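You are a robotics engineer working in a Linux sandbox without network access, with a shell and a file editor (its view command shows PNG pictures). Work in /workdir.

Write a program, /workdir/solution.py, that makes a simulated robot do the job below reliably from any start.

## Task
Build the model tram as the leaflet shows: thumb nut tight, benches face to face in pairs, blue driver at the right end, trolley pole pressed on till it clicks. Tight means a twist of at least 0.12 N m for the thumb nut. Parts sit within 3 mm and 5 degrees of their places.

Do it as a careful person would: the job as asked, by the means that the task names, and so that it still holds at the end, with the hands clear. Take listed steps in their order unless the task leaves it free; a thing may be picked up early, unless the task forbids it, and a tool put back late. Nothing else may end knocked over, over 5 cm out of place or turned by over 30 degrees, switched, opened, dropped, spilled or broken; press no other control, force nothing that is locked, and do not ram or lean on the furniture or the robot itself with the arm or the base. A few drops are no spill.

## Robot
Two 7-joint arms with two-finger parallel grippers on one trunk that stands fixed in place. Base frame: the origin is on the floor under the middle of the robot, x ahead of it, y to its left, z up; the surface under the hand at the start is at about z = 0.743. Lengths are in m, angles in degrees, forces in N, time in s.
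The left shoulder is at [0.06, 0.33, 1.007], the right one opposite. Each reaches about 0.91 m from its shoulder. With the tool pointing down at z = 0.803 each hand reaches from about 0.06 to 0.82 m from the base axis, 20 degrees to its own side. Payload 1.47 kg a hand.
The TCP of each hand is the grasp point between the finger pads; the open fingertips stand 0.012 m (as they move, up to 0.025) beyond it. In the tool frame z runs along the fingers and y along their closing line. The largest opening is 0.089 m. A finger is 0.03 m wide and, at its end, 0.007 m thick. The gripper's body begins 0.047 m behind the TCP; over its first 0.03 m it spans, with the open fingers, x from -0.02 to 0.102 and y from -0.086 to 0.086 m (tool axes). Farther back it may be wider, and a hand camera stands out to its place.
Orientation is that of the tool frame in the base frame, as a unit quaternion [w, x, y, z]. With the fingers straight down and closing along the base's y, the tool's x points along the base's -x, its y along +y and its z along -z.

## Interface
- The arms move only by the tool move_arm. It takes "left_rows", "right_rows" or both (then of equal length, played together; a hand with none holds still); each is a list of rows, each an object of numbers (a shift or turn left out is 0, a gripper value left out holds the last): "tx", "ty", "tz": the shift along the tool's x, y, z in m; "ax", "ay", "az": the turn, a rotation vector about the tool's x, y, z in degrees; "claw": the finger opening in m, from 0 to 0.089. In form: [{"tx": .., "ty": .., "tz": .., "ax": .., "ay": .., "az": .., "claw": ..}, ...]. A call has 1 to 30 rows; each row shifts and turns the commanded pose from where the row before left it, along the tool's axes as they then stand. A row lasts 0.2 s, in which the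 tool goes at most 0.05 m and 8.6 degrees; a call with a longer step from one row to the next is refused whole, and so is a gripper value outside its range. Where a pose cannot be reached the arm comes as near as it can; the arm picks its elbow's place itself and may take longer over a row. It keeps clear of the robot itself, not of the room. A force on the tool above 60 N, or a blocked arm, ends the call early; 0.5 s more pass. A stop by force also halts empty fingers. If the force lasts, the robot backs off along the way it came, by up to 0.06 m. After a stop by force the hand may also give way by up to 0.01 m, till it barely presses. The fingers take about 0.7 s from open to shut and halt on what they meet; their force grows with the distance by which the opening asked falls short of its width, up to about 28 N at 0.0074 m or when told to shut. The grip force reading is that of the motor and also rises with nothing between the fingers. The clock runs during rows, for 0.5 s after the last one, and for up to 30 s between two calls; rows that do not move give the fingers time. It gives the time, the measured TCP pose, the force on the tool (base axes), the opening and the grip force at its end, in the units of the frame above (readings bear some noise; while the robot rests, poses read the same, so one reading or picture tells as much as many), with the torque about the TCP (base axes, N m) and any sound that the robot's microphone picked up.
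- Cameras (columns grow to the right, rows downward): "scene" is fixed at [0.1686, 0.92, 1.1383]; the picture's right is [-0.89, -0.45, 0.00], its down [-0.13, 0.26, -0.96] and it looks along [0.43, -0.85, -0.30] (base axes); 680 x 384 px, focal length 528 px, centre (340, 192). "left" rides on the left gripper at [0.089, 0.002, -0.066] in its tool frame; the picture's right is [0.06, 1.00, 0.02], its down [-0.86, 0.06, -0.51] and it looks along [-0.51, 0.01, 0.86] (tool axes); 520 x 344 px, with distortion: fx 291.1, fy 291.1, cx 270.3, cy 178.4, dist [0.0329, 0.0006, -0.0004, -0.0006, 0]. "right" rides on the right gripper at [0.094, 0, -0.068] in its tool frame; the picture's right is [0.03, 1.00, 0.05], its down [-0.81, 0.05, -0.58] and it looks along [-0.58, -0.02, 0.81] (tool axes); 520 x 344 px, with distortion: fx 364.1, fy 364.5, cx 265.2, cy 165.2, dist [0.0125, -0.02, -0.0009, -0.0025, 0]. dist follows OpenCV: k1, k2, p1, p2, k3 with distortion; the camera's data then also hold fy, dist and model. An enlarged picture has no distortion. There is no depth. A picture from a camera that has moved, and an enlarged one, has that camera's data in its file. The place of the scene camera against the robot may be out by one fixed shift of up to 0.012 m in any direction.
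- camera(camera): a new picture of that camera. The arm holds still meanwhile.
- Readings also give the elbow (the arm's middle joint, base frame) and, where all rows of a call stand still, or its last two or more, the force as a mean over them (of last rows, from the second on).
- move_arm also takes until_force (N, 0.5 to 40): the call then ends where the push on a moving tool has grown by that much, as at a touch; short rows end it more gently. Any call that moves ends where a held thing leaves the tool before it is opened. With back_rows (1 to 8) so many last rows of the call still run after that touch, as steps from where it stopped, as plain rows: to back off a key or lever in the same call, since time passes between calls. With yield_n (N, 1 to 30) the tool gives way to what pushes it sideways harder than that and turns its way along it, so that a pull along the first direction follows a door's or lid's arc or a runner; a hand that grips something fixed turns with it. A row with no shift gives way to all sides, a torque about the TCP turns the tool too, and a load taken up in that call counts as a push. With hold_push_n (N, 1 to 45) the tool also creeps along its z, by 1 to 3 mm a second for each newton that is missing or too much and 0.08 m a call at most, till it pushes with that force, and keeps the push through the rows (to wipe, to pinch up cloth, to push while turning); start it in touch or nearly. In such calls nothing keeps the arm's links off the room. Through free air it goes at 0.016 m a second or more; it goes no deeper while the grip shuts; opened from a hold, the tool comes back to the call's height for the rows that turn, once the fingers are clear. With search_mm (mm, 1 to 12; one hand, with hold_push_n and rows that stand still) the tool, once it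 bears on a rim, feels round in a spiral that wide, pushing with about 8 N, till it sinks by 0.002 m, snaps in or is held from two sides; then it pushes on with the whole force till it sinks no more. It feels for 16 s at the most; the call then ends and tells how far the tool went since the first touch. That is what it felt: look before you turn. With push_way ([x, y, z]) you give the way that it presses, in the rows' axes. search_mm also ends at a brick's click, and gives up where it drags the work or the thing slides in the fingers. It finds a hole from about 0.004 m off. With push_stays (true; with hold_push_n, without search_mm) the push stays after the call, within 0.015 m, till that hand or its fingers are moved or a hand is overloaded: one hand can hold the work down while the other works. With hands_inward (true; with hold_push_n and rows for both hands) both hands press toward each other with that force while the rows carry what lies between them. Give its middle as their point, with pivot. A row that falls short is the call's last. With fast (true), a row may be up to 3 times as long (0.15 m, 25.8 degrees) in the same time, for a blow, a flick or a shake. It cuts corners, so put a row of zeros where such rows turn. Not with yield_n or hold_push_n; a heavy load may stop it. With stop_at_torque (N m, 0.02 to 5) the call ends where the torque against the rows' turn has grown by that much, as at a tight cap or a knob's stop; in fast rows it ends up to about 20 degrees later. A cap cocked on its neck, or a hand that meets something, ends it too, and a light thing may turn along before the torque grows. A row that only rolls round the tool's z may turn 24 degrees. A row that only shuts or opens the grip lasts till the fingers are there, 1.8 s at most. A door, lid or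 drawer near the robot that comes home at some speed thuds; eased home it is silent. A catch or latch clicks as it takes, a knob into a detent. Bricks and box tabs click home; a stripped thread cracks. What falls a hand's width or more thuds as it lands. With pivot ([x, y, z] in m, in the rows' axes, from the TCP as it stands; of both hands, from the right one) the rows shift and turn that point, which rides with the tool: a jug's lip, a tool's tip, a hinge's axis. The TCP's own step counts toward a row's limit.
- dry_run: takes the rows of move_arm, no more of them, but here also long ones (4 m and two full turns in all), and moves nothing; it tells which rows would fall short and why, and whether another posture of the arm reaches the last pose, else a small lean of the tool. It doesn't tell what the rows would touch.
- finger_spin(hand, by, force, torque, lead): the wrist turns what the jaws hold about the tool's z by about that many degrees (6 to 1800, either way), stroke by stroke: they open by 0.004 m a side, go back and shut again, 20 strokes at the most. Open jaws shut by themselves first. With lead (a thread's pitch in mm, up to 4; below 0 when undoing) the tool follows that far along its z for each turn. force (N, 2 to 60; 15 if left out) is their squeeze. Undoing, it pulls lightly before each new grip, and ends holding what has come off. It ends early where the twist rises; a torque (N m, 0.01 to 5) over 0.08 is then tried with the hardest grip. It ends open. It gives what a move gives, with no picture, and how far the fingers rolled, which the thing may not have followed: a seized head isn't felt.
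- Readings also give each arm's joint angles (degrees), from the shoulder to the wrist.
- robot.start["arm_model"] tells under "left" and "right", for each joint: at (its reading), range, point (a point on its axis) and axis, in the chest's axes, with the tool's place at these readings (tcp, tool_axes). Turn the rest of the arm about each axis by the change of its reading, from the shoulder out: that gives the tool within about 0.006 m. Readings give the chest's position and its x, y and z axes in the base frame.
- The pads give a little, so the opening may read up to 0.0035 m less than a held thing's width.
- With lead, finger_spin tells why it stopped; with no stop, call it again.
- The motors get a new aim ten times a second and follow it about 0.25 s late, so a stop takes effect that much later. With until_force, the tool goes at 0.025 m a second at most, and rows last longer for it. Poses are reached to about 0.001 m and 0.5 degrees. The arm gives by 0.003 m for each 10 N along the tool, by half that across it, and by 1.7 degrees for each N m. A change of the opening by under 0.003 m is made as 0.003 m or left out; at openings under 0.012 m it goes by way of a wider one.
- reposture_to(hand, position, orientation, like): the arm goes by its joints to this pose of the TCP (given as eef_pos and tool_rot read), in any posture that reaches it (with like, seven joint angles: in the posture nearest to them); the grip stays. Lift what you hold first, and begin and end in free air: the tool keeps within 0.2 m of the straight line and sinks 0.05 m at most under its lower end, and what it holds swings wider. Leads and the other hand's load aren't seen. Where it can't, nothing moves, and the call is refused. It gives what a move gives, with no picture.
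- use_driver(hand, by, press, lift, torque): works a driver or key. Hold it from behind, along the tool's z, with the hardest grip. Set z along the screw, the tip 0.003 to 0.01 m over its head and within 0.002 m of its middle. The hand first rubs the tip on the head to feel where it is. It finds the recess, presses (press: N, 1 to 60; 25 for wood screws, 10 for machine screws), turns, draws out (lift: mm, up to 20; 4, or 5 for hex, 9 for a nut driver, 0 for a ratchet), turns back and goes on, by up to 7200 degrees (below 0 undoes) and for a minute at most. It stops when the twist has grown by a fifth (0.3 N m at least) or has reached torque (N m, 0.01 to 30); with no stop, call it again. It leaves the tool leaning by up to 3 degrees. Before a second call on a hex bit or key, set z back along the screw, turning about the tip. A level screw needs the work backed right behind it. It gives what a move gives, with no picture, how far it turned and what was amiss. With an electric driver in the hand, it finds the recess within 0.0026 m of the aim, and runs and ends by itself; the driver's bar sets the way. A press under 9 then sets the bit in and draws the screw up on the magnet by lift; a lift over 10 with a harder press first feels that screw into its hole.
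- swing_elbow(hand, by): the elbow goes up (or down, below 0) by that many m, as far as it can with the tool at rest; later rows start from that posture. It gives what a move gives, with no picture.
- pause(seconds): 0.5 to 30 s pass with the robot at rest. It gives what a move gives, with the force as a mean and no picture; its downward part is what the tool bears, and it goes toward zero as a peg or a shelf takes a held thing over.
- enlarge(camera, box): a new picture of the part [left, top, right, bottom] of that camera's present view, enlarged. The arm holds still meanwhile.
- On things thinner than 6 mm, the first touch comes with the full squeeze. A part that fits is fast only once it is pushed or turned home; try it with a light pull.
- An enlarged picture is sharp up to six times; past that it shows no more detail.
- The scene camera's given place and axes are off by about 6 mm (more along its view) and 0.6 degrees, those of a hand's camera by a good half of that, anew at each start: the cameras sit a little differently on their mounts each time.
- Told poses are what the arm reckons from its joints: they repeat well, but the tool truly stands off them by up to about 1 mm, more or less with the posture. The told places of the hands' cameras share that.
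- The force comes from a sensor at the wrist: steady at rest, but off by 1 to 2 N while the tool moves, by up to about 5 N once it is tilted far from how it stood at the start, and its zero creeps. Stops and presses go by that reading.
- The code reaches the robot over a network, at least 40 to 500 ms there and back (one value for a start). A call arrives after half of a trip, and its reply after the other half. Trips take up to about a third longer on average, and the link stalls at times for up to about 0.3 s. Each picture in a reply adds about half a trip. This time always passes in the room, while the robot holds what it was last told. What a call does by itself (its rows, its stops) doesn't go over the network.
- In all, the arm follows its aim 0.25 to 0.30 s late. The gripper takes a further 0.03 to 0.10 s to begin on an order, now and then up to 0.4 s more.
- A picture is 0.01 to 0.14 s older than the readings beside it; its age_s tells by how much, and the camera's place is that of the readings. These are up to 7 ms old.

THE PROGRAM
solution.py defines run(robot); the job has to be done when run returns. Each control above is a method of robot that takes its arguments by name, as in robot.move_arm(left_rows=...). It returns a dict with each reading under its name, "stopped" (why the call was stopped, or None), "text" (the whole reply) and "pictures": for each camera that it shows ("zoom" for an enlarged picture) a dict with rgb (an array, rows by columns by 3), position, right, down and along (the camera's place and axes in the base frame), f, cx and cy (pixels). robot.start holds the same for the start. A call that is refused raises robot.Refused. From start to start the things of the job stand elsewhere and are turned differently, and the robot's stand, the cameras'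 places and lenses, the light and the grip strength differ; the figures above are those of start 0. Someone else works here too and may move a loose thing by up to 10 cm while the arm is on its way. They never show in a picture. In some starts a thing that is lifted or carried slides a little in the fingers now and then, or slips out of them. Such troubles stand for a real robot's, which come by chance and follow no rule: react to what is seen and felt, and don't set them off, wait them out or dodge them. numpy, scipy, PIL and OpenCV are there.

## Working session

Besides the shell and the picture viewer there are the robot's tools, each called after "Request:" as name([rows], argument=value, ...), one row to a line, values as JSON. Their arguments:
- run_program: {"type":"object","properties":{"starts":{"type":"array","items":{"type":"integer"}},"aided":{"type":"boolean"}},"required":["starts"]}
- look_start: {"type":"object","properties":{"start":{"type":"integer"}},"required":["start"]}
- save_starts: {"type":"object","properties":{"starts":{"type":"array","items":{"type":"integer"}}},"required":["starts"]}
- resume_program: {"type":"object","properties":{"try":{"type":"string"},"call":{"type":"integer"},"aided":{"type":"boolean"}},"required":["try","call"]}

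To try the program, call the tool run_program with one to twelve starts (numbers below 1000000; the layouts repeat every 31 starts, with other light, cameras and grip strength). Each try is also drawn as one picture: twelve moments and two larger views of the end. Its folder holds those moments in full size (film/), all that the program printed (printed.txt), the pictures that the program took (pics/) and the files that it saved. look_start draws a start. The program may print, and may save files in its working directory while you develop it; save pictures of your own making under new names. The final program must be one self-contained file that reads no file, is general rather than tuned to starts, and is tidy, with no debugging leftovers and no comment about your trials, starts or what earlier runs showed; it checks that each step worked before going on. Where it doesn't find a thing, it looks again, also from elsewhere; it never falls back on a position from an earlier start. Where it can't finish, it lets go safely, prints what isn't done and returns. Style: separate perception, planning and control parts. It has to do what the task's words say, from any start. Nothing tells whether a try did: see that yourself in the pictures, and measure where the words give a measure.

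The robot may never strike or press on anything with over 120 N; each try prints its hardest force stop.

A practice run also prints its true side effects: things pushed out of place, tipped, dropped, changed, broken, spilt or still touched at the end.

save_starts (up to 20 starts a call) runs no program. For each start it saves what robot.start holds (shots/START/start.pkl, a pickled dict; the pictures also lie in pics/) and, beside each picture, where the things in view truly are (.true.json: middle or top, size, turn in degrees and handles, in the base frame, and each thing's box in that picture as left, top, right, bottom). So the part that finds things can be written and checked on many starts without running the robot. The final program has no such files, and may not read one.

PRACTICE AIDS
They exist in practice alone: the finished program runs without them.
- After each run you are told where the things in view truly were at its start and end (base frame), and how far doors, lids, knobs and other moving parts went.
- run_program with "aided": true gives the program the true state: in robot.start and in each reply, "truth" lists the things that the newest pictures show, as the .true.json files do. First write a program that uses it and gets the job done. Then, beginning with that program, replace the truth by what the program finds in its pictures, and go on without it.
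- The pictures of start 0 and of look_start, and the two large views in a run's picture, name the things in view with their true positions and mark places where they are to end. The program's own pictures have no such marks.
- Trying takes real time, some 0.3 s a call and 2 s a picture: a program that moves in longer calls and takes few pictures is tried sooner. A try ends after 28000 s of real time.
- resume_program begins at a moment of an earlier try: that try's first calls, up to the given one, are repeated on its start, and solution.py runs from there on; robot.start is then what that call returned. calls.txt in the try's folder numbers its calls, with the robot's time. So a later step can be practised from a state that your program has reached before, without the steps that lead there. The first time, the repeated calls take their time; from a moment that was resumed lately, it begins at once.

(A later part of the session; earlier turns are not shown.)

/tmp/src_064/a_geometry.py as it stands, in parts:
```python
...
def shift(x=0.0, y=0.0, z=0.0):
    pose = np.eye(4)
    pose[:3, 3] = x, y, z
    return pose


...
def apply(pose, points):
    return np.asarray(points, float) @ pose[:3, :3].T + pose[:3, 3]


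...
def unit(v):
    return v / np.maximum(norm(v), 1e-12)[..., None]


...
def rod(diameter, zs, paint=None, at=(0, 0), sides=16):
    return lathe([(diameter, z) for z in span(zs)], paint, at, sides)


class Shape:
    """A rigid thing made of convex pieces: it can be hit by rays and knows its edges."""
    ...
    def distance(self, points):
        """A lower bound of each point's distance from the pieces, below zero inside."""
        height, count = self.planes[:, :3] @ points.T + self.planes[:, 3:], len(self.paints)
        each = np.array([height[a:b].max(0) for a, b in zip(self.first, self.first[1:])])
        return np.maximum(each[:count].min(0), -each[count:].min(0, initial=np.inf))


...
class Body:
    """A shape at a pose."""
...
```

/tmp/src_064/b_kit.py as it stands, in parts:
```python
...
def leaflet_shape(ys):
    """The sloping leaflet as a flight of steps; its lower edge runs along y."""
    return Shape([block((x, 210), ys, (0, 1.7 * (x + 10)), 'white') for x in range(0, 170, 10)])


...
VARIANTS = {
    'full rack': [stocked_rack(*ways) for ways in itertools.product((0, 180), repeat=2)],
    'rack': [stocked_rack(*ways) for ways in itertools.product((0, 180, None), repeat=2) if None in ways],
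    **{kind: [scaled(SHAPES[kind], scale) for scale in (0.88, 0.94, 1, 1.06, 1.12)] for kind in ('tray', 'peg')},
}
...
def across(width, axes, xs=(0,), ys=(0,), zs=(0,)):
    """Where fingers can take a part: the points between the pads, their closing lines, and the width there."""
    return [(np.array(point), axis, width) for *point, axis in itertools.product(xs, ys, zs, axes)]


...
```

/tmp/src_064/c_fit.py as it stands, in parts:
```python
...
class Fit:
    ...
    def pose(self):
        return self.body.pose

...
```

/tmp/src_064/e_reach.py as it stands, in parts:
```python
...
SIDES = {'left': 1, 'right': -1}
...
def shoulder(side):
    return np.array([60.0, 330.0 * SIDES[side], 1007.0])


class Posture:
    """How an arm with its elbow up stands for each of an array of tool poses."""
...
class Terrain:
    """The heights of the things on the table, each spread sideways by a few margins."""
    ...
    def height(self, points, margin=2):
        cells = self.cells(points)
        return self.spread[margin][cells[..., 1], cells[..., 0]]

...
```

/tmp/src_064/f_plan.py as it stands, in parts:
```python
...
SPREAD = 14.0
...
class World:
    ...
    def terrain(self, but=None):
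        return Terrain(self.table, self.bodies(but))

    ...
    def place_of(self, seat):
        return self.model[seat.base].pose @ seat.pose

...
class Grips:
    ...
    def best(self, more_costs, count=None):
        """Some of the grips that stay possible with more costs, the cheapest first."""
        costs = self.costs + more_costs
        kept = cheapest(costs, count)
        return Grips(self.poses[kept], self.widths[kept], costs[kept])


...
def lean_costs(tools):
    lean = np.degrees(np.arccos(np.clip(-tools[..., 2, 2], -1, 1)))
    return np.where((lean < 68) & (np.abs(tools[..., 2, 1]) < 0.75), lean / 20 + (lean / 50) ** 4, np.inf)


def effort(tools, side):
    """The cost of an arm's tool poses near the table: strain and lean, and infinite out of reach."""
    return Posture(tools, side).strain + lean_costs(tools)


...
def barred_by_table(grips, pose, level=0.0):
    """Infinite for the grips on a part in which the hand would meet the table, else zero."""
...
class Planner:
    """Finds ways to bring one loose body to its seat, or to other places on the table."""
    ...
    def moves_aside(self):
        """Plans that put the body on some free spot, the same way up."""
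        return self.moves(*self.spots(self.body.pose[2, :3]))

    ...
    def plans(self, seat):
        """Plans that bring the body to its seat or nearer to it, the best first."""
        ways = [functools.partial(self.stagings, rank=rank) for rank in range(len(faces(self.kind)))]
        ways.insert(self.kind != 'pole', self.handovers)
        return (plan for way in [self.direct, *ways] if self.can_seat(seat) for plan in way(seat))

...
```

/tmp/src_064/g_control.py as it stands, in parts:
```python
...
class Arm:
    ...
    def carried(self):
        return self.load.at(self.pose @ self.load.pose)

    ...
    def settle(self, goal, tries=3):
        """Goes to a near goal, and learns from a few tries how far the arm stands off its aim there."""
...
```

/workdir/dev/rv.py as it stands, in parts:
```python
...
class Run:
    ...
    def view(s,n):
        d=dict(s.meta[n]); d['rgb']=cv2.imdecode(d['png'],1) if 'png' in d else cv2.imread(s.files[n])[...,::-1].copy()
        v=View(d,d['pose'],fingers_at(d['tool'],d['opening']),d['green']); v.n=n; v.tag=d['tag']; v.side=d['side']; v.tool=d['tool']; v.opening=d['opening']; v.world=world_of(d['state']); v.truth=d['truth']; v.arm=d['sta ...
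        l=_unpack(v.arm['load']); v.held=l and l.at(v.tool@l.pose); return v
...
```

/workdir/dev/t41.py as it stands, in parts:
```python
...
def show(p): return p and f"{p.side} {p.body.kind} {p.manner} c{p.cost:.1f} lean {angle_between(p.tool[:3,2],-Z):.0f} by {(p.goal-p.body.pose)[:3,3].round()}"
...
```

```bash
cd /workdir && awk 'length>120 && length<=125{print FILENAME":"FNR": "$0}' src/*.py | sed 's#src/##'
```

```text
d_detect.py:67:         ground = [np.argwhere(self.table)[:, ::-1], *[view.project(body.hull) for body in known if body.kind != 'leaflet']]
d_detect.py:292:     return max((Sighting([evidence], moved) for _, moved in sorted(tries, key=lambda t: -t[0])[:5]), key=lambda s: s.score)
d_detect.py:346:         """Takes in a view. A wall may have the top's colour, so only the widest smooth area tells how far that reaches."""
d_detect.py:350:         self.shots.append((evidence.view, largest_patch(evidence.table).astype(np.uint8), {'border': border, 'rim': rim}))
d_detect.py:353:         points = np.vstack([view.on_level(np.argwhere(masks[which])[:, ::-1], self.level) for view, _, masks in self.shots])
d_detect.py:375:         return Body('leaflet', frame, leaflet_shape((bare[bare < 0].max(initial=ys[0]), bare[bare > 0].min(initial=ys[-1]))))
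d_fallen.py:89:     best = best_of([pose @ shift(*middle) @ turn(half_turn) @ shift(*-middle) for half_turn in 180 * np.eye(4, 3)] + [pose])
e_reach.py:53:     poses[..., :2, 3] -= unit((posture.wrist - shoulder(side))[..., :2]) * np.maximum(0, posture.stretch - 644)[..., None]
e_reach.py:101:         return min(self.shape.distance(points[points[:, 2] < 26]).min(), shape.distance(apply(grip, self.corners)).min())
e_reach.py:155:                               *[(posture.wrist - back * posture.forearm)[..., None, :] + ring for back in (0, 90, 180)]], -2)
f_plan.py:91:         self.unchecked = [seat for seat in SEATS if seat.name in self.model and SECURED_BY.get(seat.kind) not in self.model]
f_plan.py:169:                 found.append((grip, width, 6 / depth + abs(aside) / 8 + lever / 30 + 6 * is_pin + 1.5 * max(0, 2 - room)))
f_plan.py:192:     return np.array([shift(*-points[points[:, 2] < points[:, 2].min() + 0.1].mean(0)) for points in fingers]) @ attitudes
f_plan.py:230:     """An arm's strain in each way of entry, given the tool's poses with the part seated; figures enter best lengthwise."""
f_plan.py:336:         for yaw, distance in itertools.product(heading(body.pose[:, 0]) + np.arange(0, 360, 15), (30, 50, 75, 100, 140)):
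f_plan.py:353:         buried, gaps = (stages[..., 2] < self.terrain.height(stages) - 1.5).mean(1), self.world.table.edge_gap(stages[-1])
f_plan.py:357:         """Whether, with the body at a pose, it is in easy reach and lies on free table or some grip has room to spare."""
f_plan.py:363:         grips = grips.best(lean_costs(pose @ grips.poses) + barred_by_table(grips, pose, self.world.table.level - 0.2), 300)
f_plan.py:378:         free = (self.ground.above(points * (1, 1, 0) + Z * table.level, 22) > -1) & (table.edge_gap(points).min(-1) > 30) \
f_plan.py:398:                     plans.append(Plan(total[row, k], side, self.body, grips.poses[k], grips.widths[k], goals[near[row]]))
f_plan.py:497:         yield from planner.plans(seat) if body.kind == seat.kind else planner.moves_aside() if body.pose[2, 2] > 0.99 else ()
f_plan.py:532:     posture, past_other_arm = Posture(tools, side), SIDES[side] * unit(np.cross(Z, plinth.middle - shoulder(OTHER[side])))
f_plan.py:540:     margin = {'floor': 18, 'truck': 22, 'wheelset': 22, 'tray': 10, 'peg': 10, 'stray': 10, 'leaflet': 70}.get(body.kind, 32)
f_plan.py:574:     """Plans toward having the plinth at a better place, which is kept free meanwhile; none once it stands well enough."""
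f_plan.py:580:             blockers = [Planner(world, body) for body in world.loose if body is not plinth and in_the_way(body, place)[0]]
f_plan.py:611:     """Reachable viewpoints with room below them; first come those near the wished one where no screen hides the target."""
h_eyes.py:24:                                                    490, attitude(outward * yaw, tilt, 17), 0) for inward in (0, 60, 120)))
h_eyes.py:128:                      for arm in self._circle(spot, 200 + radius, ((100, -15), (0, 0), (-100, -15)), world.model.values())]
h_eyes.py:196:             front, back = sorted((body.pose, body.pose @ ABOUT_FACE[body.kind]), key=lambda p: apply(inv(p), view.eye)[1])
h_eyes.py:270:         """Finds the floor and the plinth each by itself, and returns the angle between them; zero if it does not show."""
i_hands.py:233:                 arm.settle(shift(*self.world.place_of(seat)[:3, 3] + Z * height - arm.carried.pose[:3, 3]) @ arm.pose, 1)
i_hands.py:238:                 if height < 2.5 and (arm.stopped or arm.torque[2] - unloaded > 0.08) and self._draw_tight(arm, unloaded):
```

```bash
cd /workdir && awk 'length>120{print FILENAME":"FNR": "$0}' src/*.py
```

```text
src/b_kit.py:255:     + across(56, [unit(Z - 0.08 * Y)], (0, -42, 42, -58, 58), [-1], [28]) + across(56, [unit(Z + 0.04 * Y)], (0, -42, 42, -58, 58), zs=[28]),
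src/b_kit.py:259:     'box': across(26, [Y], zs=[10]) + across(26, [Y], (-4.5, 4.5), zs=(1.5, 14.7)) + across(12, [X], ys=(0, -8, 8), zs=(4, 11)),
src/d_detect.py:67:         ground = [np.argwhere(self.table)[:, ::-1], *[view.project(body.hull) for body in known if body.kind != 'leaflet']]
src/d_detect.py:126:         return [blob for blob in self.blobs() if self.wholeness(blob) > 0.9 or self.view.shows(blob, self.view.size / 3).any()]
src/d_detect.py:262:         variants = [Sighting([evidence], Body(guess.kind, guess.pose, shape), reach=7) for shape in VARIANTS.get(guess.kind, ())]
src/d_detect.py:292:     return max((Sighting([evidence], moved) for _, moved in sorted(tries, key=lambda t: -t[0])[:5]), key=lambda s: s.score)
src/d_detect.py:346:         """Takes in a view. A wall may have the top's colour, so only the widest smooth area tells how far that reaches."""
src/d_detect.py:350:         self.shots.append((evidence.view, largest_patch(evidence.table).astype(np.uint8), {'border': border, 'rim': rim}))
src/d_detect.py:353:         points = np.vstack([view.on_level(np.argwhere(masks[which])[:, ::-1], self.level) for view, _, masks in self.shots])
src/d_detect.py:375:         return Body('leaflet', frame, leaflet_shape((bare[bare < 0].max(initial=ys[0]), bare[bare > 0].min(initial=ys[-1]))))
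src/d_fallen.py:61:         middles[:, 2] = np.maximum(middles[:, 2], level - 2 - (turns.as_matrix()[:, 2] @ (shape.hull - shape.middle).T).min(1))
src/d_fallen.py:70:         if not any(norm(gap(pose @ likeness, other, shape.middle)) < 25 for other in distinct for likeness in likenesses(kind)):
src/d_fallen.py:80:         news = np.mean([portraits_of(kind).explained_areas(body.pose[None], evidence, evidence.lead) for evidence in evidences])
src/d_fallen.py:89:     best = best_of([pose @ shift(*middle) @ turn(half_turn) @ shift(*-middle) for half_turn in 180 * np.eye(4, 3)] + [pose])
src/e_reach.py:53:     poses[..., :2, 3] -= unit((posture.wrist - shoulder(side))[..., :2]) * np.maximum(0, posture.stretch - 644)[..., None]
src/e_reach.py:101:         return min(self.shape.distance(points[points[:, 2] < 26]).min(), shape.distance(apply(grip, self.corners)).min())
src/e_reach.py:155:                               *[(posture.wrist - back * posture.forearm)[..., None, :] + ring for back in (0, 90, 180)]], -2)
src/f_plan.py:91:         self.unchecked = [seat for seat in SEATS if seat.name in self.model and SECURED_BY.get(seat.kind) not in self.model]
src/f_plan.py:169:                 found.append((grip, width, 6 / depth + abs(aside) / 8 + lever / 30 + 6 * is_pin + 1.5 * max(0, 2 - room)))
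src/f_plan.py:192:     return np.array([shift(*-points[points[:, 2] < points[:, 2].min() + 0.1].mean(0)) for points in fingers]) @ attitudes
src/f_plan.py:202:     return tip @ fingertip_first(np.array([turn(Z * roll) @ turn(Y * lean) @ DOWN for roll in rolls for lean in range(-50, 51, 25)]))
src/f_plan.py:230:     """An arm's strain in each way of entry, given the tool's poses with the part seated; figures enter best lengthwise."""
src/f_plan.py:284:         self.terrain, self.ground = Terrain(world.table, others), Terrain(world.table, [*others, *world.reserved, *kept_free])
src/f_plan.py:330:             plans += [Plan(costs[k], side, self.body, grips.poses[k], grips.widths[k], manner='rough') for k in cheapest(costs, 12)]
src/f_plan.py:336:         for yaw, distance in itertools.product(heading(body.pose[:, 0]) + np.arange(0, 360, 15), (30, 50, 75, 100, 140)):
src/f_plan.py:353:         buried, gaps = (stages[..., 2] < self.terrain.height(stages) - 1.5).mean(1), self.world.table.edge_gap(stages[-1])
src/f_plan.py:357:         """Whether, with the body at a pose, it is in easy reach and lies on free table or some grip has room to spare."""
src/f_plan.py:363:         grips = grips.best(lean_costs(pose @ grips.poses) + barred_by_table(grips, pose, self.world.table.level - 0.2), 300)
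src/f_plan.py:364:         return any((self.terrain.headroom(pose @ grips.poses[grips.widths == width], width + SPREAD, side, (8, 22)) > 0.4).any()
src/f_plan.py:378:         free = (self.ground.above(points * (1, 1, 0) + Z * table.level, 22) > -1) & (table.edge_gap(points).min(-1) > 30) \
src/f_plan.py:396:                 if len(taken) < 12 and not {('goal', row), ('grip', k)} & taken and self._fits(tools[row, k], grips.widths[k], side):
src/f_plan.py:398:                     plans.append(Plan(total[row, k], side, self.body, grips.poses[k], grips.widths[k], goals[near[row]]))
src/f_plan.py:435:             cost + (grips.costs + picks + lean_costs(rest @ release @ grips.poses) + barred_by_table(grips, rest @ release)).min()
src/f_plan.py:446:         return by_cost(plan for cost, release in ways for plan in self.moves(goals @ release, costs + cost + 1.5 * onward + 4))
src/f_plan.py:452:             pairs = (grips.costs + self._picks[giver])[:, None] + handover_costs(self.kind) + self._seating_costs(seat, taker)
src/f_plan.py:474:         ways = {taker: np.stack([takes @ BACKED_OFF, takes], 2), giver: np.stack([gives, STEP_ASIDE[giver] @ gives @ BACKED_OFF], 2)}
src/f_plan.py:497:         yield from planner.plans(seat) if body.kind == seat.kind else planner.moves_aside() if body.pose[2, 2] > 0.99 else ()
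src/f_plan.py:508:                 clearing = Planner(world, other, kept_free=[Body('stray', shift(*body.middle), Shape([rod(320, 1, 'wood')]))])
src/f_plan.py:532:     posture, past_other_arm = Posture(tools, side), SIDES[side] * unit(np.cross(Z, plinth.middle - shoulder(OTHER[side])))
src/f_plan.py:534:     costs = np.where((room > 0) & (apart > 0), effort(tools, side) + 20 / room.clip(1, 40) + 100 / apart.clip(1, 120), np.inf)
src/f_plan.py:540:     margin = {'floor': 18, 'truck': 22, 'wheelset': 22, 'tray': 10, 'peg': 10, 'stray': 10, 'leaflet': 70}.get(body.kind, 32)
src/f_plan.py:574:     """Plans toward having the plinth at a better place, which is kept free meanwhile; none once it stands well enough."""
src/f_plan.py:580:             blockers = [Planner(world, body) for body in world.loose if body is not plinth and in_the_way(body, place)[0]]
src/f_plan.py:590:     handle, way = model.get('floor') or model.get('truck') or model['plinth'], (world.reserved[0].pose - model['plinth'].pose)[:2, 3]
src/f_plan.py:611:     """Reachable viewpoints with room below them; first come those near the wished one where no screen hides the target."""
src/g_control.py:175:         like[[0, 4, 6]] = SIDES[self.side] * np.array([-heading(posture.wrist - shoulder(self.side)), posture.twist, posture.roll])
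src/h_eyes.py:24:                                                    490, attitude(outward * yaw, tilt, 17), 0) for inward in (0, 60, 120)))
src/h_eyes.py:93:             spots += list(apply(world.model['floor'].pose, [(x, y, 15 - abs(y)) for y in (0, -40, 40) for x in (-75, 0, 75)]))
src/h_eyes.py:128:                      for arm in self._circle(spot, 200 + radius, ((100, -15), (0, 0), (-100, -15)), world.model.values())]
src/h_eyes.py:153:             if wide.covered[blob[:, 1], blob[:, 0]].mean() < 0.2 and any(close.sharpness(b) > 0.4 for b in close.main_blobs()):
src/h_eyes.py:196:             front, back = sorted((body.pose, body.pose @ ABOUT_FACE[body.kind]), key=lambda p: apply(inv(p), view.eye)[1])
src/h_eyes.py:270:         """Finds the floor and the plinth each by itself, and returns the angle between them; zero if it does not show."""
src/h_eyes.py:300:         """Looks at the parts that are in doubt; strikes those that have left their seats from the model, and returns them."""
src/h_eyes.py:340:         snug, free = (Fit(part, views, self.world.known(part), freedom, reach) for freedom, reach in ((SEATED, 2), (LET_GO, 5)))
src/i_hands.py:233:                 arm.settle(shift(*self.world.place_of(seat)[:3, 3] + Z * height - arm.carried.pose[:3, 3]) @ arm.pose, 1)
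src/i_hands.py:238:                 if height < 2.5 and (arm.stopped or arm.torque[2] - unloaded > 0.08) and self._draw_tight(arm, unloaded):
src/i_hands.py:283:         costs = np.array([[Posture(tool, arm.side).strain + norm(gap(tool, arm.pose)) / 100 for tool in tools] for arm in arms])
src/j_job.py:55:         unsure = [self.hands.put_away(self.rig.use(arm.side), len(setbacks) > 2) for arm in self.rig.arms.values() if arm.load]
src/j_job.py:126:         """Follows the first plan whose grip has not failed twice, once its part has been looked at; tells if there is one."""
```

```bash
cd /workdir && for f in src/*.py; do awk -v F=$f '{L[NR]=$0} END{for(i=1;i<=NR;i++) if(length(L[i])>120){print "--- "F":"i; if(L[i-1] ~ /[,(\[\\+]$/ || F ~ /b_kit/) print L[i-1]; print L[i]; if(L[i] ~ /[,(\[\\:]$/ || F ~ /b_kit/) print L[i+1]}}' $f; done
```

```text
--- src/b_kit.py:255
    'side': across(4, [Y], (0, -42, 42), [-1], [47]) + across(10, [Y], (-42, 42), zs=[2.4])
    + across(56, [unit(Z - 0.08 * Y)], (0, -42, 42, -58, 58), [-1], [28]) + across(56, [unit(Z + 0.04 * Y)], (0, -42, 42, -58, 58), zs=[28]),
    'cab': across(48, [Y], zs=(8, 21, 48)) + across(22, [X], ys=(-19, 19), zs=(8, 21, 48)),
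--- src/b_kit.py:259
    + across(7, [Z], (-45, 45), (-24, 24), [9.5]) + across(6, AROUND, zs=[28.3]),
    'box': across(26, [Y], zs=[10]) + across(26, [Y], (-4.5, 4.5), zs=(1.5, 14.7)) + across(12, [X], ys=(0, -8, 8), zs=(4, 11)),
    'pole': [(apply(POLE_ROD, Z * along), (POLE_ROD @ turn(Z * roll))[:3, 1], 2.3)
--- src/d_detect.py:67
        ground = [np.argwhere(self.table)[:, ::-1], *[view.project(body.hull) for body in known if body.kind != 'leaflet']]
--- src/d_detect.py:126
        return [blob for blob in self.blobs() if self.wholeness(blob) > 0.9 or self.view.shows(blob, self.view.size / 3).any()]
--- src/d_detect.py:262
        variants = [Sighting([evidence], Body(guess.kind, guess.pose, shape), reach=7) for shape in VARIANTS.get(guess.kind, ())]
--- src/d_detect.py:292
    return max((Sighting([evidence], moved) for _, moved in sorted(tries, key=lambda t: -t[0])[:5]), key=lambda s: s.score)
--- src/d_detect.py:346
        """Takes in a view. A wall may have the top's colour, so only the widest smooth area tells how far that reaches."""
--- src/d_detect.py:350
        self.shots.append((evidence.view, largest_patch(evidence.table).astype(np.uint8), {'border': border, 'rim': rim}))
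--- src/d_detect.py:353
        points = np.vstack([view.on_level(np.argwhere(masks[which])[:, ::-1], self.level) for view, _, masks in self.shots])
--- src/d_detect.py:375
        return Body('leaflet', frame, leaflet_shape((bare[bare < 0].max(initial=ys[0]), bare[bare > 0].min(initial=ys[-1]))))
--- src/d_fallen.py:61
        middles[:, 2] = np.maximum(middles[:, 2], level - 2 - (turns.as_matrix()[:, 2] @ (shape.hull - shape.middle).T).min(1))
--- src/d_fallen.py:70
        if not any(norm(gap(pose @ likeness, other, shape.middle)) < 25 for other in distinct for likeness in likenesses(kind)):
            distinct.append(pose)
--- src/d_fallen.py:80
        news = np.mean([portraits_of(kind).explained_areas(body.pose[None], evidence, evidence.lead) for evidence in evidences])
--- src/d_fallen.py:89
    best = best_of([pose @ shift(*middle) @ turn(half_turn) @ shift(*-middle) for half_turn in 180 * np.eye(4, 3)] + [pose])
--- src/e_reach.py:53
    poses[..., :2, 3] -= unit((posture.wrist - shoulder(side))[..., :2]) * np.maximum(0, posture.stretch - 644)[..., None]
--- src/e_reach.py:101
        return min(self.shape.distance(points[points[:, 2] < 26]).min(), shape.distance(apply(grip, self.corners)).min())
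--- src/e_reach.py:155
        arm = np.concatenate([apply_each(poses, hand.wrist),
                              *[(posture.wrist - back * posture.forearm)[..., None, :] + ring for back in (0, 90, 180)]], -2)
--- src/f_plan.py:91
        self.unchecked = [seat for seat in SEATS if seat.name in self.model and SECURED_BY.get(seat.kind) not in self.model]
--- src/f_plan.py:169
                found.append((grip, width, 6 / depth + abs(aside) / 8 + lever / 30 + 6 * is_pin + 1.5 * max(0, 2 - room)))
--- src/f_plan.py:192
    return np.array([shift(*-points[points[:, 2] < points[:, 2].min() + 0.1].mean(0)) for points in fingers]) @ attitudes
--- src/f_plan.py:202
    return tip @ fingertip_first(np.array([turn(Z * roll) @ turn(Y * lean) @ DOWN for roll in rolls for lean in range(-50, 51, 25)]))
--- src/f_plan.py:230
    """An arm's strain in each way of entry, given the tool's poses with the part seated; figures enter best lengthwise."""
--- src/f_plan.py:284
        self.terrain, self.ground = Terrain(world.table, others), Terrain(world.table, [*others, *world.reserved, *kept_free])
--- src/f_plan.py:330
            plans += [Plan(costs[k], side, self.body, grips.poses[k], grips.widths[k], manner='rough') for k in cheapest(costs, 12)]
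--- src/f_plan.py:336
        for yaw, distance in itertools.product(heading(body.pose[:, 0]) + np.arange(0, 360, 15), (30, 50, 75, 100, 140)):
            frame = shift(*skin[:, :2].mean(0), skin[:, 2].min() + 2.5) @ turn(Z * yaw)
--- src/f_plan.py:353
        buried, gaps = (stages[..., 2] < self.terrain.height(stages) - 1.5).mean(1), self.world.table.edge_gap(stages[-1])
--- src/f_plan.py:357
        """Whether, with the body at a pose, it is in easy reach and lies on free table or some grip has room to spare."""
--- src/f_plan.py:363
        grips = grips.best(lean_costs(pose @ grips.poses) + barred_by_table(grips, pose, self.world.table.level - 0.2), 300)
--- src/f_plan.py:364
        return any((self.terrain.headroom(pose @ grips.poses[grips.widths == width], width + SPREAD, side, (8, 22)) > 0.4).any()
--- src/f_plan.py:378
        free = (self.ground.above(points * (1, 1, 0) + Z * table.level, 22) > -1) & (table.edge_gap(points).min(-1) > 30) \
            & (norm(points - apply(body.pose, body.shape.skin[::3])).max(-1) > 8)
--- src/f_plan.py:396
                if len(taken) < 12 and not {('goal', row), ('grip', k)} & taken and self._fits(tools[row, k], grips.widths[k], side):
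                    taken |= {('goal', row), ('grip', k)}
--- src/f_plan.py:398
                    plans.append(Plan(total[row, k], side, self.body, grips.poses[k], grips.widths[k], goals[near[row]]))
--- src/f_plan.py:435
        ways = [ways[k] for k in cheapest(np.array([
            cost + (grips.costs + picks + lean_costs(rest @ release @ grips.poses) + barred_by_table(grips, rest @ release)).min()
--- src/f_plan.py:446
        return by_cost(plan for cost, release in ways for plan in self.moves(goals @ release, costs + cost + 1.5 * onward + 4))
--- src/f_plan.py:452
            pairs = (grips.costs + self._picks[giver])[:, None] + handover_costs(self.kind) + self._seating_costs(seat, taker)
--- src/f_plan.py:474
        ways = {taker: np.stack([takes @ BACKED_OFF, takes], 2), giver: np.stack([gives, STEP_ASIDE[giver] @ gives @ BACKED_OFF], 2)}
--- src/f_plan.py:497
        yield from planner.plans(seat) if body.kind == seat.kind else planner.moves_aside() if body.pose[2, 2] > 0.99 else ()
--- src/f_plan.py:508
                clearing = Planner(world, other, kept_free=[Body('stray', shift(*body.middle), Shape([rod(320, 1, 'wood')]))])
--- src/f_plan.py:532
    posture, past_other_arm = Posture(tools, side), SIDES[side] * unit(np.cross(Z, plinth.middle - shoulder(OTHER[side])))
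--- src/f_plan.py:534
    costs = np.where((room > 0) & (apart > 0), effort(tools, side) + 20 / room.clip(1, 40) + 100 / apart.clip(1, 120), np.inf)
--- src/f_plan.py:540
    margin = {'floor': 18, 'truck': 22, 'wheelset': 22, 'tray': 10, 'peg': 10, 'stray': 10, 'leaflet': 70}.get(body.kind, 32)
--- src/f_plan.py:574
    """Plans toward having the plinth at a better place, which is kept free meanwhile; none once it stands well enough."""
--- src/f_plan.py:580
            blockers = [Planner(world, body) for body in world.loose if body is not plinth and in_the_way(body, place)[0]]
--- src/f_plan.py:590
    handle, way = model.get('floor') or model.get('truck') or model['plinth'], (world.reserved[0].pose - model['plinth'].pose)[:2, 3]
--- src/f_plan.py:611
    """Reachable viewpoints with room below them; first come those near the wished one where no screen hides the target."""
--- src/g_control.py:175
        like[[0, 4, 6]] = SIDES[self.side] * np.array([-heading(posture.wrist - shoulder(self.side)), posture.twist, posture.roll])
--- src/h_eyes.py:24
                self.rig.reach_any(arm, (viewpoint(arm.mount, np.array([620, outward * (y - inward), self.table.level]),
                                                   490, attitude(outward * yaw, tilt, 17), 0) for inward in (0, 60, 120)))
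--- src/h_eyes.py:93
            spots += list(apply(world.model['floor'].pose, [(x, y, 15 - abs(y)) for y in (0, -40, 40) for x in (-75, 0, 75)]))
--- src/h_eyes.py:128
                     for arm in self._circle(spot, 200 + radius, ((100, -15), (0, 0), (-100, -15)), world.model.values())]
--- src/h_eyes.py:153
            if wide.covered[blob[:, 1], blob[:, 0]].mean() < 0.2 and any(close.sharpness(b) > 0.4 for b in close.main_blobs()):
                world.note(stray(wide.view, blob, level))
--- src/h_eyes.py:196
            front, back = sorted((body.pose, body.pose @ ABOUT_FACE[body.kind]), key=lambda p: apply(inv(p), view.eye)[1])
--- src/h_eyes.py:270
        """Finds the floor and the plinth each by itself, and returns the angle between them; zero if it does not show."""
--- src/h_eyes.py:300
        """Looks at the parts that are in doubt; strikes those that have left their seats from the model, and returns them."""
--- src/h_eyes.py:340
        snug, free = (Fit(part, views, self.world.known(part), freedom, reach) for freedom, reach in ((SEATED, 2), (LET_GO, 5)))
--- src/i_hands.py:233
                arm.settle(shift(*self.world.place_of(seat)[:3, 3] + Z * height - arm.carried.pose[:3, 3]) @ arm.pose, 1)
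--- src/i_hands.py:238
                if height < 2.5 and (arm.stopped or arm.torque[2] - unloaded > 0.08) and self._draw_tight(arm, unloaded):
                    return True
--- src/i_hands.py:283
        costs = np.array([[Posture(tool, arm.side).strain + norm(gap(tool, arm.pose)) / 100 for tool in tools] for arm in arms])
--- src/j_job.py:55
        unsure = [self.hands.put_away(self.rig.use(arm.side), len(setbacks) > 2) for arm in self.rig.arms.values() if arm.load]
--- src/j_job.py:126
        """Follows the first plan whose grip has not failed twice, once its part has been looked at; tells if there is one."""
```

```bash
cd /workdir && sed -n 243,268p src/b_kit.py; sed -n 18,26p src/h_eyes.py; sed -n 125,130p src/h_eyes.py; sed -n 152,157p src/e_reach.py; sed -n 432,447p src/f_plan.py
```

```text
PINCHES = {
    'plinth': across(20, [Y], zs=[33]) + across(26, [X], zs=[33]),
    'wheelset': across(52, [Y]) + across(21.8, [X], ys=(-15, 15)),
    'truck': across(50, [Y], (0, -40, 40), zs=(6, 13)) + across(20, [Z], (-44, 44), (-21, 21), [10]),
    'floor': across(58, [Y], (0, -45, 45, -85, 85), zs=[4]) + across(8, [Z], (-74, 74), (-25, 25), [4]),
    'nut': across(20.3, AROUND, zs=(5, 8.5, 12)),
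    'bench': across(24, [Y], [-3], zs=[13]) + across(24, [Y], [-6], zs=[19]) + across(24, [Y], [6], zs=[11])
    + across(16, [X], ys=(0, -8, 8), zs=[10]),
    **dict.fromkeys(FIGURES, across(12, AROUND, zs=(17, 21)) + across(39, [Z], zs=[19.5])),
    'side': across(4, [Y], (0, -42, 42), [-1], [47]) + across(10, [Y], (-42, 42), zs=[2.4])
    + across(56, [unit(Z - 0.08 * Y)], (0, -42, 42, -58, 58), [-1], [28]) + across(56, [unit(Z + 0.04 * Y)], (0, -42, 42, -58, 58), zs=[28]),
    'cab': across(48, [Y], zs=(8, 21, 48)) + across(22, [X], ys=(-19, 19), zs=(8, 21, 48)),
    'roof': across(56, [Y], (0, -40, 40, -80, 80), zs=[9]) + across(38.3, [Y], (0, -40, 40), zs=[2.3])
    + across(7, [Z], (-45, 45), (-24, 24), [9.5]) + across(6, AROUND, zs=[28.3]),
    'box': across(26, [Y], zs=[10]) + across(26, [Y], (-4.5, 4.5), zs=(1.5, 14.7)) + across(12, [X], ys=(0, -8, 8), zs=(4, 11)),
    'pole': [(apply(POLE_ROD, Z * along), (POLE_ROD @ turn(Z * roll))[:3, 1], 2.3)
             for along in (28, 40, 47) for roll in (-55, -25, -8, 0, 8, 25, 55, 90)] + across(24, AROUND, zs=[7]),
}

# The grip from above with which a part is built in: where the fingertips end, and the width along y.
SEATING_GRIPS = {
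    'wheelset': ((0, 0, -7), 52), 'truck': ((0, 0, 6), 50), 'floor': ((0, 0, 1.3), 58), 'nut': ((0, 0, 5), 20.3),
    'bench': ((0, 0, 7.5), 24), 'driver': ((7.5, 0, 12), 12), 'passenger': ((7.5, 0, 12), 12),
    'side': ((0, -1, 35), 4), 'cab': ((0, 0, 22), 48), 'roof': ((0, 0, 4), 56), 'box': ((0, 0, 7.5), 26),
        """Takes each arm to high places over its half of the table, and yields it at each."""
        for side, (y, yaw, tilt) in itertools.product(sides, stations):
            arm, outward = self.rig.use(side), SIDES[side]
            arm.open_wide()
            with contextlib.suppress(Setback):
                self.rig.reach_any(arm, (viewpoint(arm.mount, np.array([620, outward * (y - inward), self.table.level]),
                                                   490, attitude(outward * yaw, tilt, 17), 0) for inward in (0, 60, 120)))
                yield arm

        world, level, radius = self.world, self.table.level, SHAPES[kind].radius
        around = spot + (radius + spread + 8) * np.vstack([np.eye(3), -np.eye(3)])
        evidences = [Evidence(arm.picture(around), world.known(supposed))
                     for arm in self._circle(spot, 200 + radius, ((100, -15), (0, 0), (-100, -15)), world.model.values())]
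        guessed = likely_poses(evidences, kind, spot, spread, level) + ([supposed.pose] if supposed else [])
        guessed += [place for place in world.free_places(kind) if norm(place[:2, 3] - spot[:2]) < spread + 10]
        hand, posture = hand_at(round(opening)), Posture(poses, side)
        ring = np.array([(0, 0, -55), *[apply(turn(Z * angle), (55, 0, -35)) for angle in range(0, 360, 45)]])
        arm = np.concatenate([apply_each(poses, hand.wrist),
                              *[(posture.wrist - back * posture.forearm)[..., None, :] + ring for back in (0, 90, 180)]], -2)
        body = apply_each(poses, hand.body)
        below = np.min([self.above(apply_each(poses, hand.fingers), margins[0]),
        up, grips, picks = faces(self.kind)[rank], moving_grips(self.kind), np.minimum(*self._picks.values())
        rest, ways = resting(self.kind, up, 0, np.zeros(3)), releases(self.kind, up)
        ways = [ways[k] for k in cheapest(np.array([
            cost + (grips.costs + picks + lean_costs(rest @ release @ grips.poses) + barred_by_table(grips, rest @ release)).min()
            for cost, release in ways]), 3)]
        goals, costs = self.spots(up)
        onward = np.full(len(goals), np.inf)
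        for side in SIDES if ways else ():
            grips = self._onward_grips(seat, rank, side)
            total = grips.costs + Posture(goals[:, None] @ grips.poses, side).strain
            for row in cheapest(costs + total.min(1, initial=np.inf), 700):
                k = total[row].argmin()
                if total[row, k] < onward[row] and self._fits(goals[row] @ grips.poses[k], grips.widths[k], side):
                    onward[row] = total[row, k]
        return by_cost(plan for cost, release in ways for plan in self.moves(goals @ release, costs + cost + 1.5 * onward + 4))
```

```bash
cd /workdir && cat > /tmp/wrap.py <<'EOF'
import re,collections
B={ # file -> line -> marker before which to break (or (old,new) replacement)
'b_kit':{255:("[28]) + across(56, [unit(Z + 0.04","[28])\n    + across(56, [unit(Z + 0.04"),259:("14.7)) + across(12","14.7))\n    + across(12")},
'd_detect':{67:'*[view.project',126:'if self.wholeness',262:'for shape in VARIANTS',292:'key=lambda s: s.score',
 346:("A wall may have the top's colour, so only the widest smooth area tells how far that reaches.","A wall may have the top's colour, so only the widest smooth area counts as the top."),
 350:"{'border'",353:'for view, _, masks',375:'leaflet_shape('},
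'd_fallen':{61:'level - 2 -',70:'for other in distinct',80:'for evidence in evidences',89:'for half_turn in'},
'e_reach':{53:("poses[..., :2, 3] -= unit((posture.wrist - shoulder(side))[..., :2]) * np","outward = unit((posture.wrist - shoulder(side))[..., :2])\n    poses[..., :2, 3] -= outward * np"),101:'shape.distance(apply(grip',155:'for back in'},
'f_plan':{91:'if seat.name in self.model',169:("found.append((grip, width, 6 / depth + abs(aside) / 8 + lever / 30 + 6 * is_pin + 1.5 * max(0, 2 - room)))","cost = 6 / depth + abs(aside) / 8 + lever / 30 + 6 * is_pin + 1.5 * max(0, 2 - room)\n                found.append((grip, width, cost))"),
 192:'for points in fingers',202:'for roll in rolls',
 230:("An arm's strain in each way of entry, given the tool's poses with the part seated; figures enter best lengthwise.","An arm's strain in each way of entry, given the tool's poses at the seat; figures enter best lengthwise."),
 284:("self.terrain, self.ground = Terrain(world.table, others), Terrain(","self.terrain = Terrain(world.table, others)\n        self.ground = Terrain("),
 330:'for k in cheapest',336:'(30, 50, 75',
 353:("buried, gaps = (stages[..., 2] < self.terrain.height(stages) - 1.5).mean(1), self","buried = (stages[..., 2] < self.terrain.height(stages) - 1.5).mean(1)\n        gaps = self"),
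 357:("Whether, with the body at a pose, it is in easy reach and lies on free table or some grip has room to spare.","Whether the body at a pose is in easy reach, and lies on free table or leaves a grip room to spare."),
 363:("grips = grips.best(lean_costs(pose @ grips.poses) + barred_by_table(grips, pose, self.world.table.level - 0.2), 300)","barred = barred_by_table(grips, pose, self.world.table.level - 0.2)\n        grips = grips.best(lean_costs(pose @ grips.poses) + barred, 300)"),
 364:'width + SPREAD',378:("22) > -1) & (table","22) > -1) \\\n            & (table"),
 396:("& taken and self._fits","& taken \\\n                        and self._fits"),398:'goals[near[row]]',
 435:'+ barred_by_table',446:'for plan in self.moves',452:("(self.kind) + self._seating","(self.kind) \\\n                + self._seating"),
 474:'giver: np.stack',
 497:("yield from planner.plans(seat) if body.kind == seat.kind else planner.moves_aside() if body.pose[2, 2] > 0.99 else ()","if body.kind == seat.kind:\n            yield from planner.plans(seat)\n        elif body.pose[2, 2] > 0.99:\n            yield from planner.moves_aside()"),
 508:("clearing = Planner(world, other, kept_free=[Body('stray', shift(*body.middle), Shape([rod(320, 1, 'wood')]))])","surroundings = Body('stray', shift(*body.middle), Shape([rod(320, 1, 'wood')]))\n                clearing = Planner(world, other, kept_free=[surroundings])"),
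 532:("posture, past_other_arm = Posture(tools, side), SIDES","posture = Posture(tools, side)\n    past_other_arm = SIDES"),
 534:'effort(tools',540:("margin = {'floor': 18, 'truck': 22, 'wheelset': 22, 'tray': 10, 'peg': 10, 'stray': 10, 'leaflet': 70}.get(body.kind, 32)","margins = {'floor': 18, 'truck': 22, 'wheelset': 22, 'tray': 10, 'peg': 10, 'stray': 10, 'leaflet': 70}\n    margin = margins.get(body.kind, 32)"),
 574:("Plans toward having the plinth at a better place, which is kept free meanwhile; none once it stands well enough.","Plans toward having the plinth at a better place, which is kept free meanwhile; none once it stands well."),
 580:'if body is not plinth',590:("handle, way = model.get('floor') or model.get('truck') or model['plinth'], (world","handle = model.get('floor') or model.get('truck') or model['plinth']\n    way = (world"),
 611:("Reachable viewpoints with room below them; first come those near the wished one where no screen hides the target.","Reachable viewpoints with room below them; first those near the wished one where no screen hides the target.")},
'g_control':{175:'posture.twist'},
'h_eyes':{24:'for inward in',93:'[(x, y, 15',128:'world.model.values()',153:("< 0.2 and any","< 0.2 \\\n                    and any"),196:'key=lambda',
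 270:("Finds the floor and the plinth each by itself, and returns the angle between them; zero if it does not show.","Finds the floor and the plinth each by itself; returns the angle between them, zero if it does not show."),
 300:("Looks at the parts that are in doubt; strikes those that have left their seats from the model, and returns them.","Looks at the parts in doubt; strikes those that have left their seats from the model, and returns them."),
 340:'for freedom, reach'},
'i_hands':{233:("arm.settle(shift(*self.world.place_of(seat)[:3, 3] + Z * height - arm.carried.pose[:3, 3]) @ arm.pose, 1)","way = self.world.place_of(seat)[:3, 3] + Z * height - arm.carried.pose[:3, 3]\n                arm.settle(shift(*way) @ arm.pose, 1)"),
 238:("0.08) and self._draw","0.08) \\\n                        and self._draw"),283:'for arm in arms'},
'j_job':{55:'for arm in self.rig',126:("Follows the first plan whose grip has not failed twice, once its part has been looked at; tells if there is one.","Follows the first plan whose grip has not failed twice, after a look at its part; tells if there is one.")},
}
for f,d in B.items():
    p=f'src/{f}.py'; L=open(p).read().split('\n')
    for n,m in d.items():
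        s=L[n-1]
        if isinstance(m,tuple):
            assert s.count(m[0])==1,(f,n); L[n-1]=s.replace(*m); continue
        i=s.rindex(m) if f=='e_reach' else s.index(m)
        # open brackets up to i (look back over preceding lines)
        stack=[]
        for k in range(max(0,n-4),n):
            t=L[k].split('\n')[-1] if k<n-1 else s[:i]
            for c,ch in enumerate(t):
                if ch in '([{': stack.append(c)
                elif ch in ')]}' and stack: stack.pop()
        L[n-1]=s[:i].rstrip()+'\n'+' '*(stack[-1]+1)+s[i:]
    open(p,'w').write('\n'.join(L))
EOF
python3 /tmp/wrap.py; awk 'length>120{print FILENAME":"FNR": "$0}' src/*.py; for f in src/*.py; do diff /tmp/src_064/$(basename $f) $f | grep '^>' | cut -c3-; done
```

```text
    + across(56, [unit(Z - 0.08 * Y)], (0, -42, 42, -58, 58), [-1], [28])
    + across(56, [unit(Z + 0.04 * Y)], (0, -42, 42, -58, 58), zs=[28]),
    'box': across(26, [Y], zs=[10]) + across(26, [Y], (-4.5, 4.5), zs=(1.5, 14.7))
    + across(12, [X], ys=(0, -8, 8), zs=(4, 11)),
        ground = [np.argwhere(self.table)[:, ::-1],
                  *[view.project(body.hull) for body in known if body.kind != 'leaflet']]
        return [blob for blob in self.blobs()
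                if self.wholeness(blob) > 0.9 or self.view.shows(blob, self.view.size / 3).any()]
        variants = [Sighting([evidence], Body(guess.kind, guess.pose, shape), reach=7)
                    for shape in VARIANTS.get(guess.kind, ())]
    return max((Sighting([evidence], moved) for _, moved in sorted(tries, key=lambda t: -t[0])[:5]),
               key=lambda s: s.score)
        """Takes in a view. A wall may have the top's colour, so only the widest smooth area counts as the top."""
        self.shots.append((evidence.view, largest_patch(evidence.table).astype(np.uint8),
                           {'border': border, 'rim': rim}))
        points = np.vstack([view.on_level(np.argwhere(masks[which])[:, ::-1], self.level)
                            for view, _, masks in self.shots])
        return Body('leaflet', frame,
                    leaflet_shape((bare[bare < 0].max(initial=ys[0]), bare[bare > 0].min(initial=ys[-1]))))
        middles[:, 2] = np.maximum(middles[:, 2],
                                   level - 2 - (turns.as_matrix()[:, 2] @ (shape.hull - shape.middle).T).min(1))
        if not any(norm(gap(pose @ likeness, other, shape.middle)) < 25
                   for other in distinct for likeness in likenesses(kind)):
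        news = np.mean([portraits_of(kind).explained_areas(body.pose[None], evidence, evidence.lead)
                        for evidence in evidences])
    best = best_of([pose @ shift(*middle) @ turn(half_turn) @ shift(*-middle)
                    for half_turn in 180 * np.eye(4, 3)] + [pose])
    outward = unit((posture.wrist - shoulder(side))[..., :2])
    poses[..., :2, 3] -= outward * np.maximum(0, posture.stretch - 644)[..., None]
        return min(self.shape.distance(points[points[:, 2] < 26]).min(),
                   shape.distance(apply(grip, self.corners)).min())
                              *[(posture.wrist - back * posture.forearm)[..., None, :] + ring
                                for back in (0, 90, 180)]], -2)
        self.unchecked = [seat for seat in SEATS
                          if seat.name in self.model and SECURED_BY.get(seat.kind) not in self.model]
                cost = 6 / depth + abs(aside) / 8 + lever / 30 + 6 * is_pin + 1.5 * max(0, 2 - room)
                found.append((grip, width, cost))
    return np.array([shift(*-points[points[:, 2] < points[:, 2].min() + 0.1].mean(0))
                     for points in fingers]) @ attitudes
    return tip @ fingertip_first(np.array([turn(Z * roll) @ turn(Y * lean) @ DOWN
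                                           for roll in rolls for lean in range(-50, 51, 25)]))
    """An arm's strain in each way of entry, given the tool's poses at the seat; figures enter best lengthwise."""
        self.terrain = Terrain(world.table, others)
        self.ground = Terrain(world.table, [*others, *world.reserved, *kept_free])
            plans += [Plan(costs[k], side, self.body, grips.poses[k], grips.widths[k], manner='rough')
                      for k in cheapest(costs, 12)]
        for yaw, distance in itertools.product(heading(body.pose[:, 0]) + np.arange(0, 360, 15),
                                               (30, 50, 75, 100, 140)):
        buried = (stages[..., 2] < self.terrain.height(stages) - 1.5).mean(1)
        gaps = self.world.table.edge_gap(stages[-1])
        """Whether the body at a pose is in easy reach, and lies on free table or leaves a grip room to spare."""
        barred = barred_by_table(grips, pose, self.world.table.level - 0.2)
        grips = grips.best(lean_costs(pose @ grips.poses) + barred, 300)
        return any((self.terrain.headroom(pose @ grips.poses[grips.widths == width],
                                          width + SPREAD, side, (8, 22)) > 0.4).any()
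        free = (self.ground.above(points * (1, 1, 0) + Z * table.level, 22) > -1) \
            & (table.edge_gap(points).min(-1) > 30) \
                if len(taken) < 12 and not {('goal', row), ('grip', k)} & taken \
                        and self._fits(tools[row, k], grips.widths[k], side):
                    plans.append(Plan(total[row, k], side, self.body, grips.poses[k], grips.widths[k],
                                      goals[near[row]]))
            cost + (grips.costs + picks + lean_costs(rest @ release @ grips.poses)
                    + barred_by_table(grips, rest @ release)).min()
        return by_cost(plan for cost, release in ways
                       for plan in self.moves(goals @ release, costs + cost + 1.5 * onward + 4))
            pairs = (grips.costs + self._picks[giver])[:, None] + handover_costs(self.kind) \
                + self._seating_costs(seat, taker)
        ways = {taker: np.stack([takes @ BACKED_OFF, takes], 2),
                giver: np.stack([gives, STEP_ASIDE[giver] @ gives @ BACKED_OFF], 2)}
        if body.kind == seat.kind:
            yield from planner.plans(seat)
        elif body.pose[2, 2] > 0.99:
            yield from planner.moves_aside()
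                surroundings = Body('stray', shift(*body.middle), Shape([rod(320, 1, 'wood')]))
                clearing = Planner(world, other, kept_free=[surroundings])
    posture = Posture(tools, side)
    past_other_arm = SIDES[side] * unit(np.cross(Z, plinth.middle - shoulder(OTHER[side])))
    costs = np.where((room > 0) & (apart > 0),
                     effort(tools, side) + 20 / room.clip(1, 40) + 100 / apart.clip(1, 120), np.inf)
    margins = {'floor': 18, 'truck': 22, 'wheelset': 22, 'tray': 10, 'peg': 10, 'stray': 10, 'leaflet': 70}
    margin = margins.get(body.kind, 32)
    """Plans toward having the plinth at a better place, which is kept free meanwhile; none once it stands well."""
            blockers = [Planner(world, body) for body in world.loose
                        if body is not plinth and in_the_way(body, place)[0]]
    handle = model.get('floor') or model.get('truck') or model['plinth']
    way = (world.reserved[0].pose - model['plinth'].pose)[:2, 3]
    """Reachable viewpoints with room below them; first those near the wished one where no screen hides the target."""
        like[[0, 4, 6]] = SIDES[self.side] * np.array([-heading(posture.wrist - shoulder(self.side)),
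                                                       posture.twist, posture.roll])
                                                   490, attitude(outward * yaw, tilt, 17), 0)
                                         for inward in (0, 60, 120)))
            spots += list(apply(world.model['floor'].pose,
                                [(x, y, 15 - abs(y)) for y in (0, -40, 40) for x in (-75, 0, 75)]))
                     for arm in self._circle(spot, 200 + radius, ((100, -15), (0, 0), (-100, -15)),
                                             world.model.values())]
            if wide.covered[blob[:, 1], blob[:, 0]].mean() < 0.2 \
                    and any(close.sharpness(b) > 0.4 for b in close.main_blobs()):
            front, back = sorted((body.pose, body.pose @ ABOUT_FACE[body.kind]),
                                 key=lambda p: apply(inv(p), view.eye)[1])
        """Finds the floor and the plinth each by itself; returns the angle between them, zero if it does not show."""
        """Looks at the parts in doubt; strikes those that have left their seats from the model, and returns them."""
        snug, free = (Fit(part, views, self.world.known(part), freedom, reach)
                      for freedom, reach in ((SEATED, 2), (LET_GO, 5)))
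                way = self.world.place_of(seat)[:3, 3] + Z * height - arm.carried.pose[:3, 3]
                arm.settle(shift(*way) @ arm.pose, 1)
                if height < 2.5 and (arm.stopped or arm.torque[2] - unloaded > 0.08) \
                        and self._draw_tight(arm, unloaded):
        costs = np.array([[Posture(tool, arm.side).strain + norm(gap(tool, arm.pose)) / 100 for tool in tools]
                          for arm in arms])
        unsure = [self.hands.put_away(self.rig.use(arm.side), len(setbacks) > 2)
                  for arm in self.rig.arms.values() if arm.load]
        """Follows the first plan whose grip has not failed twice, after a look at its part; tells if there is one."""
```

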